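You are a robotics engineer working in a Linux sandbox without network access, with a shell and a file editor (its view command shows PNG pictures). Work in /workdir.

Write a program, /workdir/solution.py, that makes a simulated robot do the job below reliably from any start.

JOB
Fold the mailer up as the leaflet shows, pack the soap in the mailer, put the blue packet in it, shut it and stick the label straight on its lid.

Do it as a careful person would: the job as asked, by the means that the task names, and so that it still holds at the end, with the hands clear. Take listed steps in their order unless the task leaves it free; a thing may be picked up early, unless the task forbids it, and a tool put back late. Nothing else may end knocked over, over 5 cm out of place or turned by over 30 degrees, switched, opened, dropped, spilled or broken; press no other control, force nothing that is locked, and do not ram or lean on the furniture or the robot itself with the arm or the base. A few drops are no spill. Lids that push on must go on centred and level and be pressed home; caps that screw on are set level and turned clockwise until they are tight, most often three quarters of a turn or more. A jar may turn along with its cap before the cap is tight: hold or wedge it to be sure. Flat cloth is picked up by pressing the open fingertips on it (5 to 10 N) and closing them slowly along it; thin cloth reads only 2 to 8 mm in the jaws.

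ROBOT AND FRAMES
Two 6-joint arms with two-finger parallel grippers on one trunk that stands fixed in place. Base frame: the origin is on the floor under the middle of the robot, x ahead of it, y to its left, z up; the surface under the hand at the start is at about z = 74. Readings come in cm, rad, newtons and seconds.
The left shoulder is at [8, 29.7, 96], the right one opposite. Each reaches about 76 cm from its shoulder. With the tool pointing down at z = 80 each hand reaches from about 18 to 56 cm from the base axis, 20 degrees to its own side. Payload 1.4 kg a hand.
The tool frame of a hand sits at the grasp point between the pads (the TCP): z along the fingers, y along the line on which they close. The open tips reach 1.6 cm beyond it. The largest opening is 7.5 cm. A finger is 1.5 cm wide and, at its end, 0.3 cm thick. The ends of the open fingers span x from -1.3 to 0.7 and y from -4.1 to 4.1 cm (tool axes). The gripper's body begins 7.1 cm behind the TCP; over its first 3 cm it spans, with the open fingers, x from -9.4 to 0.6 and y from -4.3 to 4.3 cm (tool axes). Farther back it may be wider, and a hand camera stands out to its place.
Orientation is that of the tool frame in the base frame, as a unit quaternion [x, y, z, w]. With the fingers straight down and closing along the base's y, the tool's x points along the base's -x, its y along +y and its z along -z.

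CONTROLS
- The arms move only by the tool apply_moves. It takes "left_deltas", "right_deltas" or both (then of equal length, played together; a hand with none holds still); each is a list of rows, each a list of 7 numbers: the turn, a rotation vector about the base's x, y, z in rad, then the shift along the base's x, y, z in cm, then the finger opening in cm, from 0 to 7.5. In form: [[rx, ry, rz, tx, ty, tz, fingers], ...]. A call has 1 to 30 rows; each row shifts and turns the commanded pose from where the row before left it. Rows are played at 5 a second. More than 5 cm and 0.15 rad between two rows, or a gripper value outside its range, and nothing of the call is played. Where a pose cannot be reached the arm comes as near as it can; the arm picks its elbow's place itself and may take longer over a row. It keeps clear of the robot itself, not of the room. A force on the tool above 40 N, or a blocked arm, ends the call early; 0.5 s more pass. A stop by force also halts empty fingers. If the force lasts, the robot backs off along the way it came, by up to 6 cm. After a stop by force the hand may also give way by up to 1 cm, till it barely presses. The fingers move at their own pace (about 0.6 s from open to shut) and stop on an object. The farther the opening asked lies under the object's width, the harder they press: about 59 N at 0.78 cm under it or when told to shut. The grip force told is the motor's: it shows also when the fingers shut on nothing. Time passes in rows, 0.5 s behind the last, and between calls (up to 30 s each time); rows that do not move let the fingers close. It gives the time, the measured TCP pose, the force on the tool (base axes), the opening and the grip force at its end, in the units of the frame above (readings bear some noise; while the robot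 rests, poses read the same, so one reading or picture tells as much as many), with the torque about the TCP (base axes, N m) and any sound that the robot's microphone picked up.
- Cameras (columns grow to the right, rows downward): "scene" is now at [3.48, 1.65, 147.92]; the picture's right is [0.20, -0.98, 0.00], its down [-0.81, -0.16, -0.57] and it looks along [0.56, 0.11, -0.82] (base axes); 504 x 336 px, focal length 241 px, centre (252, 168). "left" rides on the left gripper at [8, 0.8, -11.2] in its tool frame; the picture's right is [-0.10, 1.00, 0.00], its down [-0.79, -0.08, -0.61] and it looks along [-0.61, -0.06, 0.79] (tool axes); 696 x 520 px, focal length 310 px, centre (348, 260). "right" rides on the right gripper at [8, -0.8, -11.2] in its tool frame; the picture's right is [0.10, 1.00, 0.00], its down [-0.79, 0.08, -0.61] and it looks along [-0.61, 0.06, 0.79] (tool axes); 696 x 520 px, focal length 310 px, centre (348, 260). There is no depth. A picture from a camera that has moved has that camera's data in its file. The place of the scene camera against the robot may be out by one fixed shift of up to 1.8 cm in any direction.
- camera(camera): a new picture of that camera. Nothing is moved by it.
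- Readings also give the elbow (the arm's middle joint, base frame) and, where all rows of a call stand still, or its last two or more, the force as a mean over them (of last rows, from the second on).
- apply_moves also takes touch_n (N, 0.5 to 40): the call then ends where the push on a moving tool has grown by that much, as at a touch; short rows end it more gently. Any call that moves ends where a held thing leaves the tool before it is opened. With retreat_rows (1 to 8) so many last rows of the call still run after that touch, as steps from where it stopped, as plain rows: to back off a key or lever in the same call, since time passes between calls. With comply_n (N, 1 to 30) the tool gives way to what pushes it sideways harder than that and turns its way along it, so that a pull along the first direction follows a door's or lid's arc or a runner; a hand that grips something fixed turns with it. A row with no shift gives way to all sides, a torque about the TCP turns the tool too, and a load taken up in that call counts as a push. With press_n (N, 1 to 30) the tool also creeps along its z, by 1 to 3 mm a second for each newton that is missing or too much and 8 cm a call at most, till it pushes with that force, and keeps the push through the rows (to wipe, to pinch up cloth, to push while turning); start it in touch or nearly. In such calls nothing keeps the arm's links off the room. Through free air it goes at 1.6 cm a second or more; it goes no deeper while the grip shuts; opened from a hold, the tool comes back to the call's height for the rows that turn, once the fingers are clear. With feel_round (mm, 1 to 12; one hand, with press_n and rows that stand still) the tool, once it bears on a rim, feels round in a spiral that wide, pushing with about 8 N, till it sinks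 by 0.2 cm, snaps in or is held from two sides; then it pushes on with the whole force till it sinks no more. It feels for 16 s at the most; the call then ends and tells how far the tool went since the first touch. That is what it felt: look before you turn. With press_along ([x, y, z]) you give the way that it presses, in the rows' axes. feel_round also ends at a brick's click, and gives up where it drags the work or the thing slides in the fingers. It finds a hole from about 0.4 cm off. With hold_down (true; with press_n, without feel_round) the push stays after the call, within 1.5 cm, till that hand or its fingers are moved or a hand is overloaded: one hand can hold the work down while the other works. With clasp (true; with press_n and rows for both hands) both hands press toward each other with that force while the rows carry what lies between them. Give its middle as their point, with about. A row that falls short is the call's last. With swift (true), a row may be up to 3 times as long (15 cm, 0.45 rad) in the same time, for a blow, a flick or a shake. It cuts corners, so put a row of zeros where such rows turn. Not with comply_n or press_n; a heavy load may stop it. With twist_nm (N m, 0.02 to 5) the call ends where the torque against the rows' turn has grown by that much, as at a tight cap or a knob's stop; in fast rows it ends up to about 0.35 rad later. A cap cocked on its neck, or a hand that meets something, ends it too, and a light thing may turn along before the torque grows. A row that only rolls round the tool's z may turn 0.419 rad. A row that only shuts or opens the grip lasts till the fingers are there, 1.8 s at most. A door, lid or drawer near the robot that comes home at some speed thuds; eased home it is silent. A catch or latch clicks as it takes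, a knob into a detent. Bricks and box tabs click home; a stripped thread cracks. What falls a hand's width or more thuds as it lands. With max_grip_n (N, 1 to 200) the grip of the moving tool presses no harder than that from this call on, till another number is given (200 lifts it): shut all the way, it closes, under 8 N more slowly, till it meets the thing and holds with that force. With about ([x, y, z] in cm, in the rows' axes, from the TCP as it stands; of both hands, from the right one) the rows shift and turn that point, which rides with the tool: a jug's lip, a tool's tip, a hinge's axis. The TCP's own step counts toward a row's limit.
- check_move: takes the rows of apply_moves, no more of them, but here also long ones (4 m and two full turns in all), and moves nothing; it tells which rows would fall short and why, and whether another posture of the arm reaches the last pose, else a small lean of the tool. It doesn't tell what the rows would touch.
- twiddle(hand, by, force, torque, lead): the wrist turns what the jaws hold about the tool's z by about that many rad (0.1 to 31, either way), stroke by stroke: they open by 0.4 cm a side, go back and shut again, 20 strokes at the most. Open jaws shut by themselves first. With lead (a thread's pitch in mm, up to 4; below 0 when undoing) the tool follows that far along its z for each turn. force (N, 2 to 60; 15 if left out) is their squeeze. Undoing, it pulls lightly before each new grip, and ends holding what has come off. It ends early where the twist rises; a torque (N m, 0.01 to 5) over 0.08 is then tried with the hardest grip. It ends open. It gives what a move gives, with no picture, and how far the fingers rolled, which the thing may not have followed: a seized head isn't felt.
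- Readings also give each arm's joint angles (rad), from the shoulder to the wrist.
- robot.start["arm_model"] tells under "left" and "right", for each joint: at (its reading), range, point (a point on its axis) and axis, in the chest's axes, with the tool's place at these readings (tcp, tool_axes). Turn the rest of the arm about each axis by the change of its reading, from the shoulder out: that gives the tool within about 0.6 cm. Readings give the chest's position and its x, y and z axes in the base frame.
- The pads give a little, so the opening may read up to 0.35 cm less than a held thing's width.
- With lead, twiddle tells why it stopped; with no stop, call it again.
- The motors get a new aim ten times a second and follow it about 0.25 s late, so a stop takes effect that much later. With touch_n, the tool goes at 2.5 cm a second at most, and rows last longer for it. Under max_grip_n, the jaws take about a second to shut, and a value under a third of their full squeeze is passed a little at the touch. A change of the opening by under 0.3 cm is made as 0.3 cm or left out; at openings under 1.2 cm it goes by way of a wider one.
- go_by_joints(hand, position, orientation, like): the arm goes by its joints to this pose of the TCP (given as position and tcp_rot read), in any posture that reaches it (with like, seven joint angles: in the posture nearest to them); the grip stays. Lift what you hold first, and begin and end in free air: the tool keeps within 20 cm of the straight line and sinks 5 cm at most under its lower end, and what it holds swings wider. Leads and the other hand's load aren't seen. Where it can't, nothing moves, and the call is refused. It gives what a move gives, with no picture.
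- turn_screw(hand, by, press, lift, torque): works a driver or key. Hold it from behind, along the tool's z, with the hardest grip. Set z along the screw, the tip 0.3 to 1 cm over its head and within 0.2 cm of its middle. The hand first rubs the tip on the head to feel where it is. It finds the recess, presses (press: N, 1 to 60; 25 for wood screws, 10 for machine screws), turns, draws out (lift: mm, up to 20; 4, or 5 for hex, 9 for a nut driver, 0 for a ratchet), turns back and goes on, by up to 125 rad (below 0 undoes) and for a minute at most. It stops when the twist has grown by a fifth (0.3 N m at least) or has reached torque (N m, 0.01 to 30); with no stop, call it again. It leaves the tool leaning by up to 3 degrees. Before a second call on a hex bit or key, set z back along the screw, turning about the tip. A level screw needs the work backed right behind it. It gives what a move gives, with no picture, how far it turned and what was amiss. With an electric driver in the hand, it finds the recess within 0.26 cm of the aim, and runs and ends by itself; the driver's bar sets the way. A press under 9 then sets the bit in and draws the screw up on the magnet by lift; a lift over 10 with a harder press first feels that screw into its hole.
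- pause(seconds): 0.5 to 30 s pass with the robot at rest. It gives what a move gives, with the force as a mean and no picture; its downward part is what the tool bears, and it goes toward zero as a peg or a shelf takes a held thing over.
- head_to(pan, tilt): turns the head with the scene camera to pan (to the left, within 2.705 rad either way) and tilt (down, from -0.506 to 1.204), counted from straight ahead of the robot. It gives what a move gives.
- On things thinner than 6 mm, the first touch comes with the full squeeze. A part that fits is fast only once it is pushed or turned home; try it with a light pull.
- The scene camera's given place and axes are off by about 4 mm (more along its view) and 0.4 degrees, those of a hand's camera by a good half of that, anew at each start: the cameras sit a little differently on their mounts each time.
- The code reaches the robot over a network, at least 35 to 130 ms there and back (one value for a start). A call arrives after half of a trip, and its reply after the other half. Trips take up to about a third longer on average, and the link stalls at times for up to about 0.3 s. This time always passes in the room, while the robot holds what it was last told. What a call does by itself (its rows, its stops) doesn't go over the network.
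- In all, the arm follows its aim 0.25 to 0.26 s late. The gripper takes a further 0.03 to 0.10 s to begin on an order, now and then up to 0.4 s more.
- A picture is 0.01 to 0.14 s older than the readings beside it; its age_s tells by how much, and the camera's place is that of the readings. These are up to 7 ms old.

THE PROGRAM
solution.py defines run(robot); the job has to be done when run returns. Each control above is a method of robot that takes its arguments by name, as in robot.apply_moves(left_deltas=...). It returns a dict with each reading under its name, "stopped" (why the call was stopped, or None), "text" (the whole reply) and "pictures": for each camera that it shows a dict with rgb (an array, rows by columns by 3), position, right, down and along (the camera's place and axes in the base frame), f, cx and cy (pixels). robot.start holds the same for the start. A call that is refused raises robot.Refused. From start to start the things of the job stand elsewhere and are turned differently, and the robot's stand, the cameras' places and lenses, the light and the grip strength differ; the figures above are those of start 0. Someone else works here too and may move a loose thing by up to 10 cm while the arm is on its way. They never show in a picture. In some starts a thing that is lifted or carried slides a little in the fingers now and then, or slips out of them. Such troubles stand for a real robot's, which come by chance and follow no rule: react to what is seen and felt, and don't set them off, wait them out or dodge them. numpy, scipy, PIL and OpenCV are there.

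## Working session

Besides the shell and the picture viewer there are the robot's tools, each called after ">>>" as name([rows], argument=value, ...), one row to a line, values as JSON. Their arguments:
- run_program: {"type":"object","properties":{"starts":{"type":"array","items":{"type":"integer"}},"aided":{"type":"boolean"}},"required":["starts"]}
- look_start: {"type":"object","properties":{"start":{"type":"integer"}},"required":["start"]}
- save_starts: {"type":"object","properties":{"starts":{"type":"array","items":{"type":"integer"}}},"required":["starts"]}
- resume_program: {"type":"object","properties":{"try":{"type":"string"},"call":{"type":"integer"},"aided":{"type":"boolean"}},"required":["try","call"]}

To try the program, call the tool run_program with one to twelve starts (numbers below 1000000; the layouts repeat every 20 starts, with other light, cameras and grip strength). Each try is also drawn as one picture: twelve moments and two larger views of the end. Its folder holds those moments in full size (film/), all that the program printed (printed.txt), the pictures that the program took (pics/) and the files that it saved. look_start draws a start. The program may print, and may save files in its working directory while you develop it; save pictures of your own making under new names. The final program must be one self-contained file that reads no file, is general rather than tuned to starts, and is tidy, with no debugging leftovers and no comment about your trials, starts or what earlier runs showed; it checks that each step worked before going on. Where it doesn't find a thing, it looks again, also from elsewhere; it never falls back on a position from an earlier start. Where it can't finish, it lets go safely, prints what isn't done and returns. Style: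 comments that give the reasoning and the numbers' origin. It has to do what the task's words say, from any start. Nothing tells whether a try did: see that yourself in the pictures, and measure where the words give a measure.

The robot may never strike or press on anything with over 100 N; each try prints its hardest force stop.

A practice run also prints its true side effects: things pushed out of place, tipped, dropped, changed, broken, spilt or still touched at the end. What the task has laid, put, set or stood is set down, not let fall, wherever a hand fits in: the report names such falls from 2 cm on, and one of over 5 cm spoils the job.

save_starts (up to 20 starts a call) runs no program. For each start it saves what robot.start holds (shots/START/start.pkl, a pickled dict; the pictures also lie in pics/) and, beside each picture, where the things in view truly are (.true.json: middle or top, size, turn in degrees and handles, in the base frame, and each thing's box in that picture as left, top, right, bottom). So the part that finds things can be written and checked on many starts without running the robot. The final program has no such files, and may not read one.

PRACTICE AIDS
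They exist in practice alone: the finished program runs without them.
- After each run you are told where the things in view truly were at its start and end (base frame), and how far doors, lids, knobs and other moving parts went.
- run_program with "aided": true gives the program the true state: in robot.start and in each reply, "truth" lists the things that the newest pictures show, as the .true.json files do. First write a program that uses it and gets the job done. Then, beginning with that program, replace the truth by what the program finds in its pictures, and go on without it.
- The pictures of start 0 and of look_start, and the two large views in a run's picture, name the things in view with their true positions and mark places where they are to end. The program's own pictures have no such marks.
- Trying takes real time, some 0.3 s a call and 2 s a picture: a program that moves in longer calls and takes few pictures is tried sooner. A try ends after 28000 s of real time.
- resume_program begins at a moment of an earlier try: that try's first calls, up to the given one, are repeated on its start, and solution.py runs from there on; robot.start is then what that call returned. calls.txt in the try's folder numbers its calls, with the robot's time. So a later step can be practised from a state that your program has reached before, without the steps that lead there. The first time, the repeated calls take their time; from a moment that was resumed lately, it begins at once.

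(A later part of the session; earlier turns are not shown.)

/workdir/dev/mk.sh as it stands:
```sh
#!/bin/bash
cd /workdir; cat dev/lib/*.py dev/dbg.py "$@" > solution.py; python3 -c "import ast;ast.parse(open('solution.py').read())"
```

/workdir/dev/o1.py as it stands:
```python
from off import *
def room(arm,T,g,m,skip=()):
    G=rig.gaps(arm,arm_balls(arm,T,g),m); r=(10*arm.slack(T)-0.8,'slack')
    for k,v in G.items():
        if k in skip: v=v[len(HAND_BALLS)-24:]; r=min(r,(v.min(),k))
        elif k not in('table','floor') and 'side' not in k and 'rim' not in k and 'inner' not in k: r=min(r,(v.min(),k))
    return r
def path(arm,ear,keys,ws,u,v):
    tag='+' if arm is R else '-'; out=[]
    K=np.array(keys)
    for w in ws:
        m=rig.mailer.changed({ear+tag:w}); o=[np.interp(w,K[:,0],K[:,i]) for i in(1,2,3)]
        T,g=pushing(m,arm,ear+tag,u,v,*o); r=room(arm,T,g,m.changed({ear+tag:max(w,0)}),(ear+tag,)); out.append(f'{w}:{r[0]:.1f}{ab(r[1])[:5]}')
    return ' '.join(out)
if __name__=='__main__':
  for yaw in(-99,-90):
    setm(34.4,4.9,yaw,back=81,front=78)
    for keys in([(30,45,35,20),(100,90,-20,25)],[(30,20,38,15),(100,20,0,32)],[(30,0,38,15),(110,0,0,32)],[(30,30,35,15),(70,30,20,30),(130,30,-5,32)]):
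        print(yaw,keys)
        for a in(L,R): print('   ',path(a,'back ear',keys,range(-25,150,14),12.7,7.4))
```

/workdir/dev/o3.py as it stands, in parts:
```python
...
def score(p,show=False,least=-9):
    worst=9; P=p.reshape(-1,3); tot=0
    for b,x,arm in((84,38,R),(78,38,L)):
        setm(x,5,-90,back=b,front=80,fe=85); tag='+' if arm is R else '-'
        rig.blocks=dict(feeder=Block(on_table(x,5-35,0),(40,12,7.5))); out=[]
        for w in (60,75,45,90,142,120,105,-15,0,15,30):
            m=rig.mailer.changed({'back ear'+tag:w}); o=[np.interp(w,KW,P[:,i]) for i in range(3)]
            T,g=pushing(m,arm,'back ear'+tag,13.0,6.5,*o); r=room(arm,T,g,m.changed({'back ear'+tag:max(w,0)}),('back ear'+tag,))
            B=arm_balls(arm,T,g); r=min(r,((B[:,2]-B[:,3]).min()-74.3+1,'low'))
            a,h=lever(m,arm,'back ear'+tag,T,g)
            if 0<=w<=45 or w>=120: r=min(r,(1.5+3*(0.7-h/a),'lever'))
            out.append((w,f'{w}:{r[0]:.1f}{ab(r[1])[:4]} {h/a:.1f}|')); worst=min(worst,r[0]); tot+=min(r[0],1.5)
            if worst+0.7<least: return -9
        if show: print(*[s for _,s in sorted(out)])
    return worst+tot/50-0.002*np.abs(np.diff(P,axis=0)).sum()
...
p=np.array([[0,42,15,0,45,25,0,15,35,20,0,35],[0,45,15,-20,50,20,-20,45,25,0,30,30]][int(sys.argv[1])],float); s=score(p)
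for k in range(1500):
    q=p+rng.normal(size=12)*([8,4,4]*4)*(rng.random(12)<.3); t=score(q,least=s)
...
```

```bash
cd /workdir; dev/mk.sh dev/x.py; cd dev; sed -i "s/for w in (60,75,45,90,142,120,105,-15,0,15,30)/for w in (60,75,45,90,142,120,105,-15,0,15,30,52,67,82,97,112,130)/; s/range(1500)/range(1200)/; s/(84,38,R),(78,38,L)/(85,39,R),/" o3.py; sed -i "s/,fe=85)/,fe=85*int(sys.argv[2]))/; s/^p=np.array.*;/p=np.array([[0,45,20,0,50,25,0,52,25,0,50,28],[0,45,15,-15,48,25,-25,35,30,-10,10,35],[0,45,15,-30,48,15,-50,45,15,-50,35,15]][int(sys.argv[1])],float);/" o3.py; for k in 0 1 2; do (python3 o3.py $k 0 >/tmp/a & python3 o3.py $k 1 >/tmp/b; wait; cat /tmp/a /tmp/b); done
```

```text
[[-1.0, 50.0, 12.0], [1.0, 50.0, 15.0], [6.0, 57.0, 26.0], [-1.0, 64.0, 30.0]] 2.17010533988725
-15:1.8low 0.6| 0:1.9low 0.5| 15:2.0low 0.5| 30:2.1low 0.4| 45:2.1low 0.4| 52:2.2low 0.4| 60:2.2low 0.3| 67:2.2low 0.3| 75:2.2low 0.3| 82:2.2low 0.3| 90:2.2low 0.4| 97:2.2low 0.4| 105:2.2low 0.5| 112:2.2low 0.5| 120:2.0leve 0.5| 130:1.9wing 0.5| 142:1.8wing 0.5|
[[11.0, 52.0, 19.0], [11.0, 54.0, 15.0], [11.0, 56.0, 15.0], [11.0, 67.0, 30.0]] 1.4544907837293757
-15:1.7low 0.5| 0:1.7feed 0.5| 15:1.6feed 0.4| 30:1.7feed 0.4| 45:2.0feed 0.3| 52:2.2low 0.3| 60:2.2low 0.3| 67:2.2low 0.3| 75:1.7fe+ 0.4| 82:1.4fe+ 0.4| 90:1.2fe+ 0.5| 97:1.2fe+ 0.5| 105:1.1fe+ 0.5| 112:1.1fe+ 0.5| 120:1.1fe+ 0.5| 130:1.1fe+ 0.5| 142:1.1back 0.5|
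[[10.0, 42.0, -0.0], [3.0, 34.0, 29.0], [-4.0, 33.0, 32.0], [-4.0, 29.0, 39.0]] 2.2757386280754726
-15:1.9low 0.6| 0:2.0low 0.5| 15:2.0low 0.5| 30:2.1low 0.5| 45:2.1low 0.5| 52:2.1low 0.4| 60:2.1low 0.4| 67:2.2low 0.4| 75:2.2low 0.4| 82:2.1wing 0.4| 90:2.1wing 0.4| 97:2.1wing 0.4| 105:2.2wing 0.4| 112:2.2low 0.6| 120:1.9leve 0.6| 130:1.9leve 0.6| 142:1.9wing 0.6|
[[20.0, 48.0, 29.0], [19.0, 49.0, 29.0], [20.0, 49.0, 33.0], [1.0, 36.0, 31.0]] 0.6000993243466373
-15:1.6low 0.5| 0:1.7low 0.4| 15:1.9low 0.4| 30:2.0low 0.4| 45:2.1low 0.4| 52:2.1low 0.3| 60:2.1low 0.3| 67:2.1low 0.3| 75:1.7fe+ 0.4| 82:1.3fe+ 0.4| 90:1.1fe+ 0.6| 97:0.9fe+ 0.6| 105:0.5wing 0.6| 112:0.3wing 0.6| 120:0.3wing 0.6| 130:0.4fe+ 0.6| 142:0.3wing 0.5|
[[16.0, 38.0, -1.0], [-31.0, 38.0, 5.0], [-40.0, 31.0, 12.0], [-43.0, 29.0, 23.0]] 2.237612517286742
-15:1.9low 0.7| 0:2.0leve 0.5| 15:2.0leve 0.5| 30:2.0leve 0.5| 45:2.0leve 0.5| 52:2.3low 0.5| 60:2.3low 0.5| 67:2.3low 0.5| 75:2.4low 0.5| 82:2.4low 0.4| 90:2.4low 0.4| 97:2.3wing 0.4| 105:2.1wing 0.4| 112:2.0wing 0.4| 120:1.9wing 0.4| 130:2.0fron 0.4| 142:1.9wing 0.5|
[[-70.0, 30.0, -12.0], [-70.0, 30.0, -1.0], [-75.0, 8.0, 6.0], [-59.0, 12.0, 30.0]] 0.8446577395413959
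-15:1.6wing 0.8| 0:1.6leve 0.7| 15:1.7leve 0.6| 30:2.0leve 0.5| 45:1.5leve 0.7| 52:2.3low 0.7| 60:2.4low 0.7| 67:2.1fe+ 0.7| 75:1.4fe+ 0.8| 82:1.0fe+ 0.9| 90:0.7fe+ 1.0| 97:0.6fe+ 1.0| 105:0.7fe+ 0.9| 112:0.7slac 0.8| 120:0.8slac 0.8| 130:0.8slac 0.6| 142:0.9slac 0.7|
```

```bash
cd /workdir/dev; sed "s/back ear/front ear/g; s/13.0,6.5/13.0,-6.6/; s/,fe=85\*/,be=85*/; s/^p=np.array.*;/p=np.array([[30,36,14,20,36,25,10,33,35,10,30,40],[30,36,14,45,25,25,60,10,30,70,0,30]][int(sys.argv[1])],float);/; s/range(1200)/range(700)/" o3.py > o4.py; (python3 o4.py 0 1 >/tmp/a & python3 o4.py 1 1 >/tmp/b; wait; cat /tmp/a /tmp/b)
```

```text
[[33.0, 23.0, 22.0], [23.0, 23.0, 22.0], [-17.0, 0.0, 27.0], [-16.0, -23.0, 27.0]] 0.999253778895906
-15:0.9trun 0.9| 0:1.1leve 0.8| 15:1.1leve 0.8| 30:1.3leve 0.8| 45:1.4leve 0.7| 52:2.5low 0.7| 60:2.6low 0.7| 67:2.4be+ 0.8| 75:1.8be+ 1.2| 82:1.6be+ 1.7| 90:1.3be+ 1.6| 97:1.1be+ 1.5| 105:0.8be+ 1.4| 112:0.8be+ 1.2| 120:0.8leve 0.9| 130:1.1leve 0.8| 142:1.4leve 0.7|
[[34.0, 33.0, 21.0], [33.0, 18.0, 21.0], [35.0, 10.0, 40.0], [70.0, 10.0, 40.0]] 1.553975708205083
-15:1.2low 1.0| 0:1.6low 0.6| 15:1.3leve 0.8| 30:1.3leve 0.8| 45:1.3leve 0.8| 52:2.3wing 0.8| 60:2.4wing 0.8| 67:2.3wing 0.8| 75:2.0be+ 0.7| 82:1.6be+ 0.7| 90:1.4be+ 0.7| 97:1.3be+ 0.7| 105:1.3be+ 0.7| 112:1.5be+ 0.7| 120:1.4leve 0.7| 130:1.4leve 0.7| 142:1.4fron 0.6|
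```

```bash
cd /workdir; ls dev dev/lib; wc -l dev/*.py dev/lib/*.py
```

```text
dev:
base0.py
base1.py
cal1.pkl
cal1.py
cal2.py
cal3.py
dbg.py
dry
e.py
e1.py
e_ears.py
e_walls.py
kin.py
lg
lib
mk.sh
o1.py
o2.py
o3.py
o4.py
off.py
sheet.py
vv.py
vw.py
x.py

dev/lib:
a_geom.py
b_mailer.py
c_vision.py
d_room.py
e_rig.py
   22 dev/base0.py
   53 dev/base1.py
   66 dev/cal1.py
   35 dev/cal2.py
   36 dev/cal3.py
  109 dev/dbg.py
    9 dev/e.py
   11 dev/e1.py
   42 dev/e_ears.py
   39 dev/e_walls.py
   36 dev/kin.py
   20 dev/o1.py
   12 dev/o2.py
   26 dev/o3.py
   26 dev/o4.py
   17 dev/off.py
   15 dev/sheet.py
   10 dev/vv.py
   28 dev/vw.py
  169 dev/x.py
  197 dev/lib/a_geom.py
   85 dev/lib/b_mailer.py
  176 dev/lib/c_vision.py
   75 dev/lib/d_room.py
  290 dev/lib/e_rig.py
 1604 total
```

```bash
cd /workdir; cat dev/x.py; cat dev/e.py
```

```text
def hand(x,y,z,yaw=0,lean=0,pitch=0,gap=0,tip=0.0,finger=0,up=0):
    """finger=1: outer finger's inner face at the point, -1 inner finger"""
    return shift(x,y,z)@rz(yaw)@ry(lean)@rx(pitch)@rz(90)@DOWN@shift(-tip,finger*gap/2,up-TIP),gap
MX=np.diag([-1.,1,1,1]); MY=np.diag([1.,-1,1,1])
def place(m,arm,way):
    return [(None if T is None else m.frame@(T if arm.side<0 else MX@T@MY),g) for T,g in way]
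def tipof(m,arm,tip=0,finger=0):
    T=inv(m.frame)@arm.here
    if arm.side>0: T=MX@T@MY
    return at(T,[tip,-finger*arm.gap/2,TIP])
def tm(rig):
    t=truth(rig.reply)
    if 'x' in t: t.update(x=t['x']+0.45,y=t['y']-0.22)
    rig.mailer=(rig.mailer or Mailer(0,0,0)).changed(t); return rig.mailer
def press(rig,arm,n,rows=6):
    rig.note(rig.robot.apply_moves(**{arm.name+'_deltas':[[0]*6+[arm.gap_command]]*rows},press_n=n,press_along=[0,0,-1],hold_down=True)); rep(rig,'press',arm); tm(rig)
def to(rig,arm,h):
    rig.travel(arm,*place(rig.mailer,arm,[h])[0]); tm(rig)
def do(rig,m,arm,way,speed=4,tag='',**o):
    r=rig.follow({arm:place(m,arm,way)},speed,**o); rep(rig,tag,arm); tm(rig)
    if r and 'touch_n' not in o: raise Failed(r)
    return r
def pressing(m,points,gap=0,yaws=range(-180,180,15),tilts=((0,12),(7,12),(-7,12),(0,19),(0,6))):
    return [(0.04*np.hypot(lean,pitch-12)+0.15*k,[(m.frame@hand(x,y,.3,yaw,lean,pitch,gap,TOE)[0],gap)]) for k,(x,y) in enumerate(points) for yaw in yaws for lean,pitch in tilts if not(gap and lean)]
def hold(rig,arm,points,beside=(),states=(),gap=0,n=25,up=3):
    (T,_),=rig.choose(arm,pressing(rig.mailer,[(-arm.side*x,y) for x,y in points],gap),[rig.mailer.changed(ch(**s)) for s in states],beside)
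    rig.travel(arm,shift(z=up)@T,gap); rig.go(arm,shift(z=0.3)@T,speed=6); press(rig,arm,n); arm.busy=True
def unhold(rig,arm,z=3):
    rig.go(arm,shift(z=z)@arm.aim); arm.command=arm.reading.copy(); arm.busy=False; rep(rig,'unhold'); tm(rig)
def under(rig,arm,panel,finger):
    m=tm(rig); T=inv(m.placements()[panel])@arm.here
    if arm.side>0: T=MX@T@MY
    return at(T,[[HEEL,-finger*arm.gap/2,TIP],[TOE,-finger*arm.gap/2,TIP]]).ravel()
def drag(rig,goal,p):
    for _ in range(4):
        m=tm(rig); e=np.array(goal)-[m['x'],m['y'],m['yaw']]
        if np.hypot(*e[:2])<1.5 and abs(e[2])<5: break
        e=e*[1.1,1.1,1+3/p[0]]+np.r_[1.0*unit(e[:2]),0]
        ms=[m.changed(dict(zip(('x','y','yaw'),e*t+[m['x'],m['y'],m['yaw']]))) for t in np.linspace(0,1,5)]
        W={}
        for a in rig.arms: W[a]=rig.choose(a,[(c,[(k.frame@inv(m.frame)@w[0][0],0) for k in ms]) for c,w in pressing(m,[(-a.side*p[0],p[1])])],ms,W.get(rig.left,()))
        for a in rig.arms: rig.travel(a,shift(z=3)@W[a][0][0],0); a.busy=True
        rig.follow({a:[(shift(z=.3)@W[a][0][0],0)] for a in rig.arms})
        rig.follow({a:[(None,None)]*5+[(shift(z=.3)@T,0) for T,_ in W[a][1:]]+[(None,None)] for a in rig.arms},4,press_n=5,press_along=[0,0,-1])
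        rig.follow({a:[(shift(z=3)@a.here,0)] for a in rig.arms}); rep(rig,'dragged')
        for a in rig.arms: a.command=a.reading.copy(); a.busy=False
        ex(rig,x=goal[0],y=goal[1],yaw=goal[2])
def blocks3(rig):
    rig.blocks=dict(feeder=Block(on_table(59.3,-26,-86),(12,11.8,7.5)),leaflet=Block(on_table(74,-5,0),(8,36,21)))
def arc(x,y0,r,w,s=1): return x,y0+s*r*np.cos(np.radians(w)),0.15+r*np.sin(np.radians(w))
def flift(rig,arm,E,panel,hinge,angles,holder=None,comp=1.8,clear=0.03,gap=5,lean=8,pitch=0,tw=4,tip=HEEL):
    """E: flat-blank frame on the edge, x outward"""
    m=tm(rig); z0=0; Hg=PANELS[hinge][1]
    def H(d,z,w=0,lean=lean,pitch=pitch,tip=tip,tw=tw,up=0):
        T,g=hand(d,0,z+z0,tw,lean,pitch,gap,tip,1,up); p=at(E,[0,0,0.1])
        return shift(*(at(Hg@rx(w)@inv(Hg),p)-p))@E@T,g
    to(rig,arm,H(0.7,3))
    if not rig.other(arm).busy: holder(place(m,arm,[H(0,0,w) for w in (0,*angles)]+[H(0,0,w,42,12+.4*w) for w in (30,50,70)]))
    rig.follow({arm:place(m,arm,[H(0.7,0.6)])}); rig.settle(arm,place(m,arm,[H(0.7,0.6)])[0][0])
    rig.follow({arm:place(m,arm,[H(0.7,-0.7)])},0.7,touch_n=4)
    z0=tipof(m,arm,tip,1)[2]
    do(rig,m,arm,[H(0.7,clear),H(0.05,clear),H(-comp,clear+0.05*comp)],1.5,f'z0 {z0:.2f} push'); log('    ',under(rig,arm,panel,1))
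    for w in angles:
        do(rig,m,arm,[H(-comp,clear+0.05*comp,w)],4,f'w{w}'); u=under(rig,arm,panel,1); log('    ',u)
        if min(u[2],u[5])>0.6: break
    do(rig,m,arm,[H(-comp,0,w*0.75),H(0,0,w*0.6),H(1.5,0,w*0.6)],5,'rel')
    return H
def ch(**st):
    o={}
    for k,v in st.items():
        k=k.replace('fe','front ear').replace('be','back ear').replace('P','+').replace('M','-')
        for kk in ([k] if k in PANELS or k in('x','y','yaw') else [k+'+',k+'-']): o[kk]=v
    return o
def ex(rig,**st):
    rig.mailer=rig.mailer.changed(ch(**st)); tm(rig)
def need(rig,**st):
    ex(rig,**st)
    for k,v in ch(**st).items():
        if tm(rig)[k]<0.6*v: raise Failed(k)
def pushing(m,arm,panel,u,v,yaw,lean,pitch,gap=0,finger=0,beyond=0.0):
    """a finger touching the outer face of a panel, tip over flat point (u,v) (right-hand numbers)"""
    P=m.placements()[panel]
    T=place(m,arm,[hand(0,0,0,yaw,lean,pitch,gap,0,finger)])[0][0]
    T=shift(*(at(P,[-arm.side*u,v,0])-m.frame[:3,3]))@T
    B=HAND_BALLS[HAND_BALLS[:,4]==finger*arm.side] if finger else HAND_BALLS[HAND_BALLS[:,4]!=0]
    p=at(inv(P)@T,B[:,:3]+np.outer(B[:,4],[0,gap/2,0])); n,o=PANEL_SIDES[panel]
    over=(p[:,:2]@n.T-o).max(1)<0.5*B[:,3]
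    return shift(*(P[:3,2]*(beyond-np.max((p[:,2]+B[:,3])[over],initial=0))))@T,gap
def A(w,g=0,r=2.6): return hand(*arc(5,-5.15,r,w,-1),90,w-90,30,g)
def grab(rig,o,w,goal):
    m=tm(rig); f=m['front']
    to(rig,o,A(f,4,7.5)); do(rig,m,o,[A(f,4),(None,0),(None,0),(None,0)],6,'pinch',max_grip_n=25); o.busy=True
    m=m.changed(dict(zip(('x','y','yaw'),goal))); do(rig,m,o,[A(w),(shift(z=-.3)@A(w)[0],0)],6,'carry'); ex(rig,x=m['x'],y=m['y'],yaw=m['yaw'],front=w)
    return m
def letgo(rig,o,m,w):
    do(rig,m,o,[A(w),A(w,3)],6,'open'); do(rig,m,o,[A(w,3,8)],6,'letgo'); o.busy=False
def keyed(t,table):
    K=np.array(table,float); return [np.interp(t,K[:,0],c) for c in K.T[1:]]
def ears(rig,arm):
    tag='-' if arm.side>0 else '+'
    for ear,v,K in(('front ear',-6.7,[(0,30,36,14),(60,10,42,20)]),('back ear',6.6,[(95,6,43,22),(142,-3,37,27)])):
        m=tm(rig); way=[pushing(m.changed({ear+tag:w}),arm,ear+tag,13.0,v,*keyed(w,K)) for w in [-15,*range(0,150,18)]]; T,g=way[0]
        rig.travel(arm,shift(*m.frame[:3,:3]@[-2*arm.side,0,2])@T,g); rig.go(arm,T,speed=6)
        way=way[:-1] if v>0 else way; rig.follow({arm:way[1:]},7); rep(rig,ear,arm)
        need(rig,**{ear+tag:120}); rig.wait(6)
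        rig.follow({arm:way[:3:-1]},8); ex(rig,**{ear+tag:85}); tm(rig)
        rig.go(arm,shift(*(m.frame[:3,:3]@[-4*arm.side,0,3]))@arm.aim); rep(rig,'up'); tm(rig)
    snap(rig,arm,'a')
def sidestate(phi):
    k=max(phi-90,0); return dict(side=min(phi,90),rim=min(0.6*k,90),inner=k-min(0.6*k,90))
def sidepoint(phi,u,y,z=0):
    return at(Mailer(0,0,0).changed(ch(**sidestate(phi))).placements()['inner+'],[u,y,z])-[0,0,TABLE]
def handle(rig,name):
    return [at(inv(rig.mailer.frame),np.array(t['handles'][0])+[.45,-.22,0]) for t in rig.reply.get('truth',[]) if TN.get(t['name'][7:])==name]
def S(st,out=0,u=19.1):
    if np.isscalar(st): st=(st,0,0)
    phi=sum(st); P=Mailer(0,0,0).changed(ch(side=st[0],rim=st[1],inner=st[2])).placements()['inner+']
    lean=np.interp(phi,[0,60,90,150,200,240],[52,28,15,8,8,0]); gap=np.interp(phi,[50,110,200,245],[0,6.5,6.5,4.5])
    return hand(*(at(P,[u,-2,np.interp(phi,[0,110],[-1.6,-0.25])-out])-[0,0,TABLE]),0,lean,np.interp(phi,[0,120],[3,16]),gap,0,-1)
def raise_side(rig,arm,m):
    o=rig.other(arm); f=tm(rig)["front"]
    def tilted(t,h): return shift(x=-20)@ry(-t)@shift(x=20)@h[0],h[1]
    def tilto(t,h): return shift(x=20)@ry(t)@shift(x=-20)@h[0],h[1]
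    to(rig,arm,tilted(13,S(0,0,23)))
    do(rig,m,o,[tilto(13,A(f-6))],5,'tilt'); snap(rig,arm,'a')
    do(rig,m,arm,[tilted(13,S(-3)),tilted(13,S(12))],6,'in')
    rig.follow({arm:place(m,arm,[tilted(13*(1-k),S(12+48*k)) for k in(.25,.5,.75,1)]),o:place(m,o,[tilto(13-14.5*k,A(f+(91-f)*k)) for k in(.25,.5,.75,1)])},6); rep(rig,'down',o,arm); ex(rig,front=90)
def nudge(rig,arm,m):
    tag='-' if arm.side>0 else '+'
    way=[pushing(m.changed(dict(back=w,lid=0)),arm,'wing'+tag,11,16,0,50,5) for w in(62,80,98)]
    rig.travel(arm,*way[0]); rig.follow({arm:way[1:]},5); rep(rig,'nudge'); rig.follow({arm:way[1::-1]},3); rep(rig,'nudged')
def roll(rig,arm,m,s0):
    tag='-' if arm.side>0 else '+'
    K=np.array([(s0,0,0),(92,15,12),(92,80,20),(92,92,65)])
    for a,b in zip(K,K[1:]):
        for half in np.linspace(a,b,7)[1:].reshape(2,3,3):
            do(rig,m,arm,[S(s) for s in half],6,f'p{half[-1].sum():.0f}')
    Q=lambda g,z=2.3: hand(9,-2,z,0,0,16,g)
    for g in(3,2): do(rig,m,arm,[Q(g),(None,None)],4,f'g{g}',max_grip_n=25)
    do(rig,m,arm,[Q(0),(None,None),(None,None)],4,'shut',max_grip_n=25)
    for k in range(1,7):
        if tm(rig)['rim'+tag]>82 or arm.force[2]>28: break
        do(rig,m,arm,[Q(0,2.3-.27*k),(None,None)],2,'down')
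    snap(rig,arm,'a'); do(rig,m,arm,[(None,4)],6,'open'); do(rig,m,arm,[Q(4,9)],6,'up'); ex(rig,**{k+tag:90 for k in('side','rim','inner')})
def walls(rig):
    L,R=rig.arms; m=tm(rig); b=m['back']
    def G(d,gap,out=0,lean=-20): T,g=hand(*arc(4.5,5.15,15.55,b,-1),90,lean,35,gap,0,-1,d/.82); return shift(y=-out)@shift(x=.7*d)@T,g
    to(rig,R,G(-2,4,1.2,-10))
    (T,_),=rig.choose(L,pressing(m,[(-4,17)]),[m.changed(dict(back=0))])
    rig.travel(L,shift(*(m.frame[:3,1]*-1.0+8*UP))@T,0); rig.go(L,shift(z=.3)@T,speed=6); rep(rig,'rock'); L.busy=True
    do(rig,m,R,[G(0.8,4,1.2,-10),G(2.7,3.8,0.2)],6,'under'); R.busy=True
    unhold(rig,L,9); to(rig,L,hand(22,12,12,0,20,15))
    do(rig,m,R,[(None,0)]*4,4,'pinch',max_grip_n=25); assert DRY or R.gap>0.15
    F=lambda w,r,g=0: hand(*arc(4.5,-5.15,r,w,-1),90,w-90,35,g)
    m=m.changed(dict(zip('xy',at(m.frame,[0,1.5,0]))))
    do(rig,m,R,[F(70,4.2),F(90,4.2)],6,'up')
    m=m.changed(dict(x=34.5,y=5,yaw=-99)); do(rig,m,R,[F(90,4.2)],8,'carry'); ex(rig,x=34.5,y=5,yaw=-99)
    do(rig,m,R,[F(90,1.5)],1.5,'seat',touch_n=5); r=tipof(m,R)[2]-.15; log('r',r,under(rig,R,'front',0))
    for w in(110,130,146):
        do(rig,m,R,[F(w-8,r),F(w,r)],6,f'w{w}')
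    rig.wait(10); snap(rig,L,'a')
    do(rig,m,R,[F(w,r) for w in (130,110,88)],6,'back'); ex(rig,front=88)
    B=lambda w,x=5.5: hand(*arc(x,5.15,np.interp(w,[100,130],[15.6,11]),w),0,np.interp(w,[30,130],[48,8]),np.interp(w,[30,80],[15,0]),0,TOE)
    to(rig,L,hand(11,21.5,4,0,48,15,0,TOE))
    do(rig,m,R,[(None,3)],6,'open'); do(rig,m,R,[F(88,8,3)],6,'rel'); R.busy=False; need(rig,front=80); keep(rig,'front'); L.busy=True
    hold(rig,R,[(17.5,0),(18.5,-2)],place(m,L,[B(w) for w in(60,90,120,148)]),[dict(back=w) for w in range(60,141,10)],2.5); m=tm(rig)
    do(rig,m,L,[hand(9.5,22,2,0,48,15,0,TOE),hand(5.5,22,2,0,48,15,0,TOE)]+[B(w) for w in range(28,149,10)],8,'over')
    rig.wait(10); snap(rig,None,'a')
    do(rig,m,L,[B(w) for w in range(140,60,-10)],8,'rel'); L.busy=False; need(rig,back=80); unhold(rig,R); rig.wait(); tm(rig); keep(rig,'back')
@guarded
def run(robot):
    rig,d=restore(robot,'030_start3/keep_lid.pkl'); L,R=rig.arms
    walls(rig)
    m=grab(rig,R,84,(39,4,-90)); ears(rig,L); letgo(rig,R,m,84)
    m=grab(rig,L,84,(39,4,-90)); ears(rig,R); keep(rig,'ears')
    raise_side(rig,R,m); do(rig,m,R,[S(w) for w in(75,90,105,90,70,50,35)],6,'raised'); ex(rig,sideP=48); nudge(rig,R,m); keep(rig,'nudged')
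    to(rig,R,S(35)); roll(rig,R,m,35); letgo(rig,L,m,88); keep(rig,'side1'); need(rig,rimP=90)
    m=grab(rig,R,88,(39,4,-90)); raise_side(rig,L,m); roll(rig,L,m,60); letgo(rig,R,m,88); keep(rig,'side2')
```

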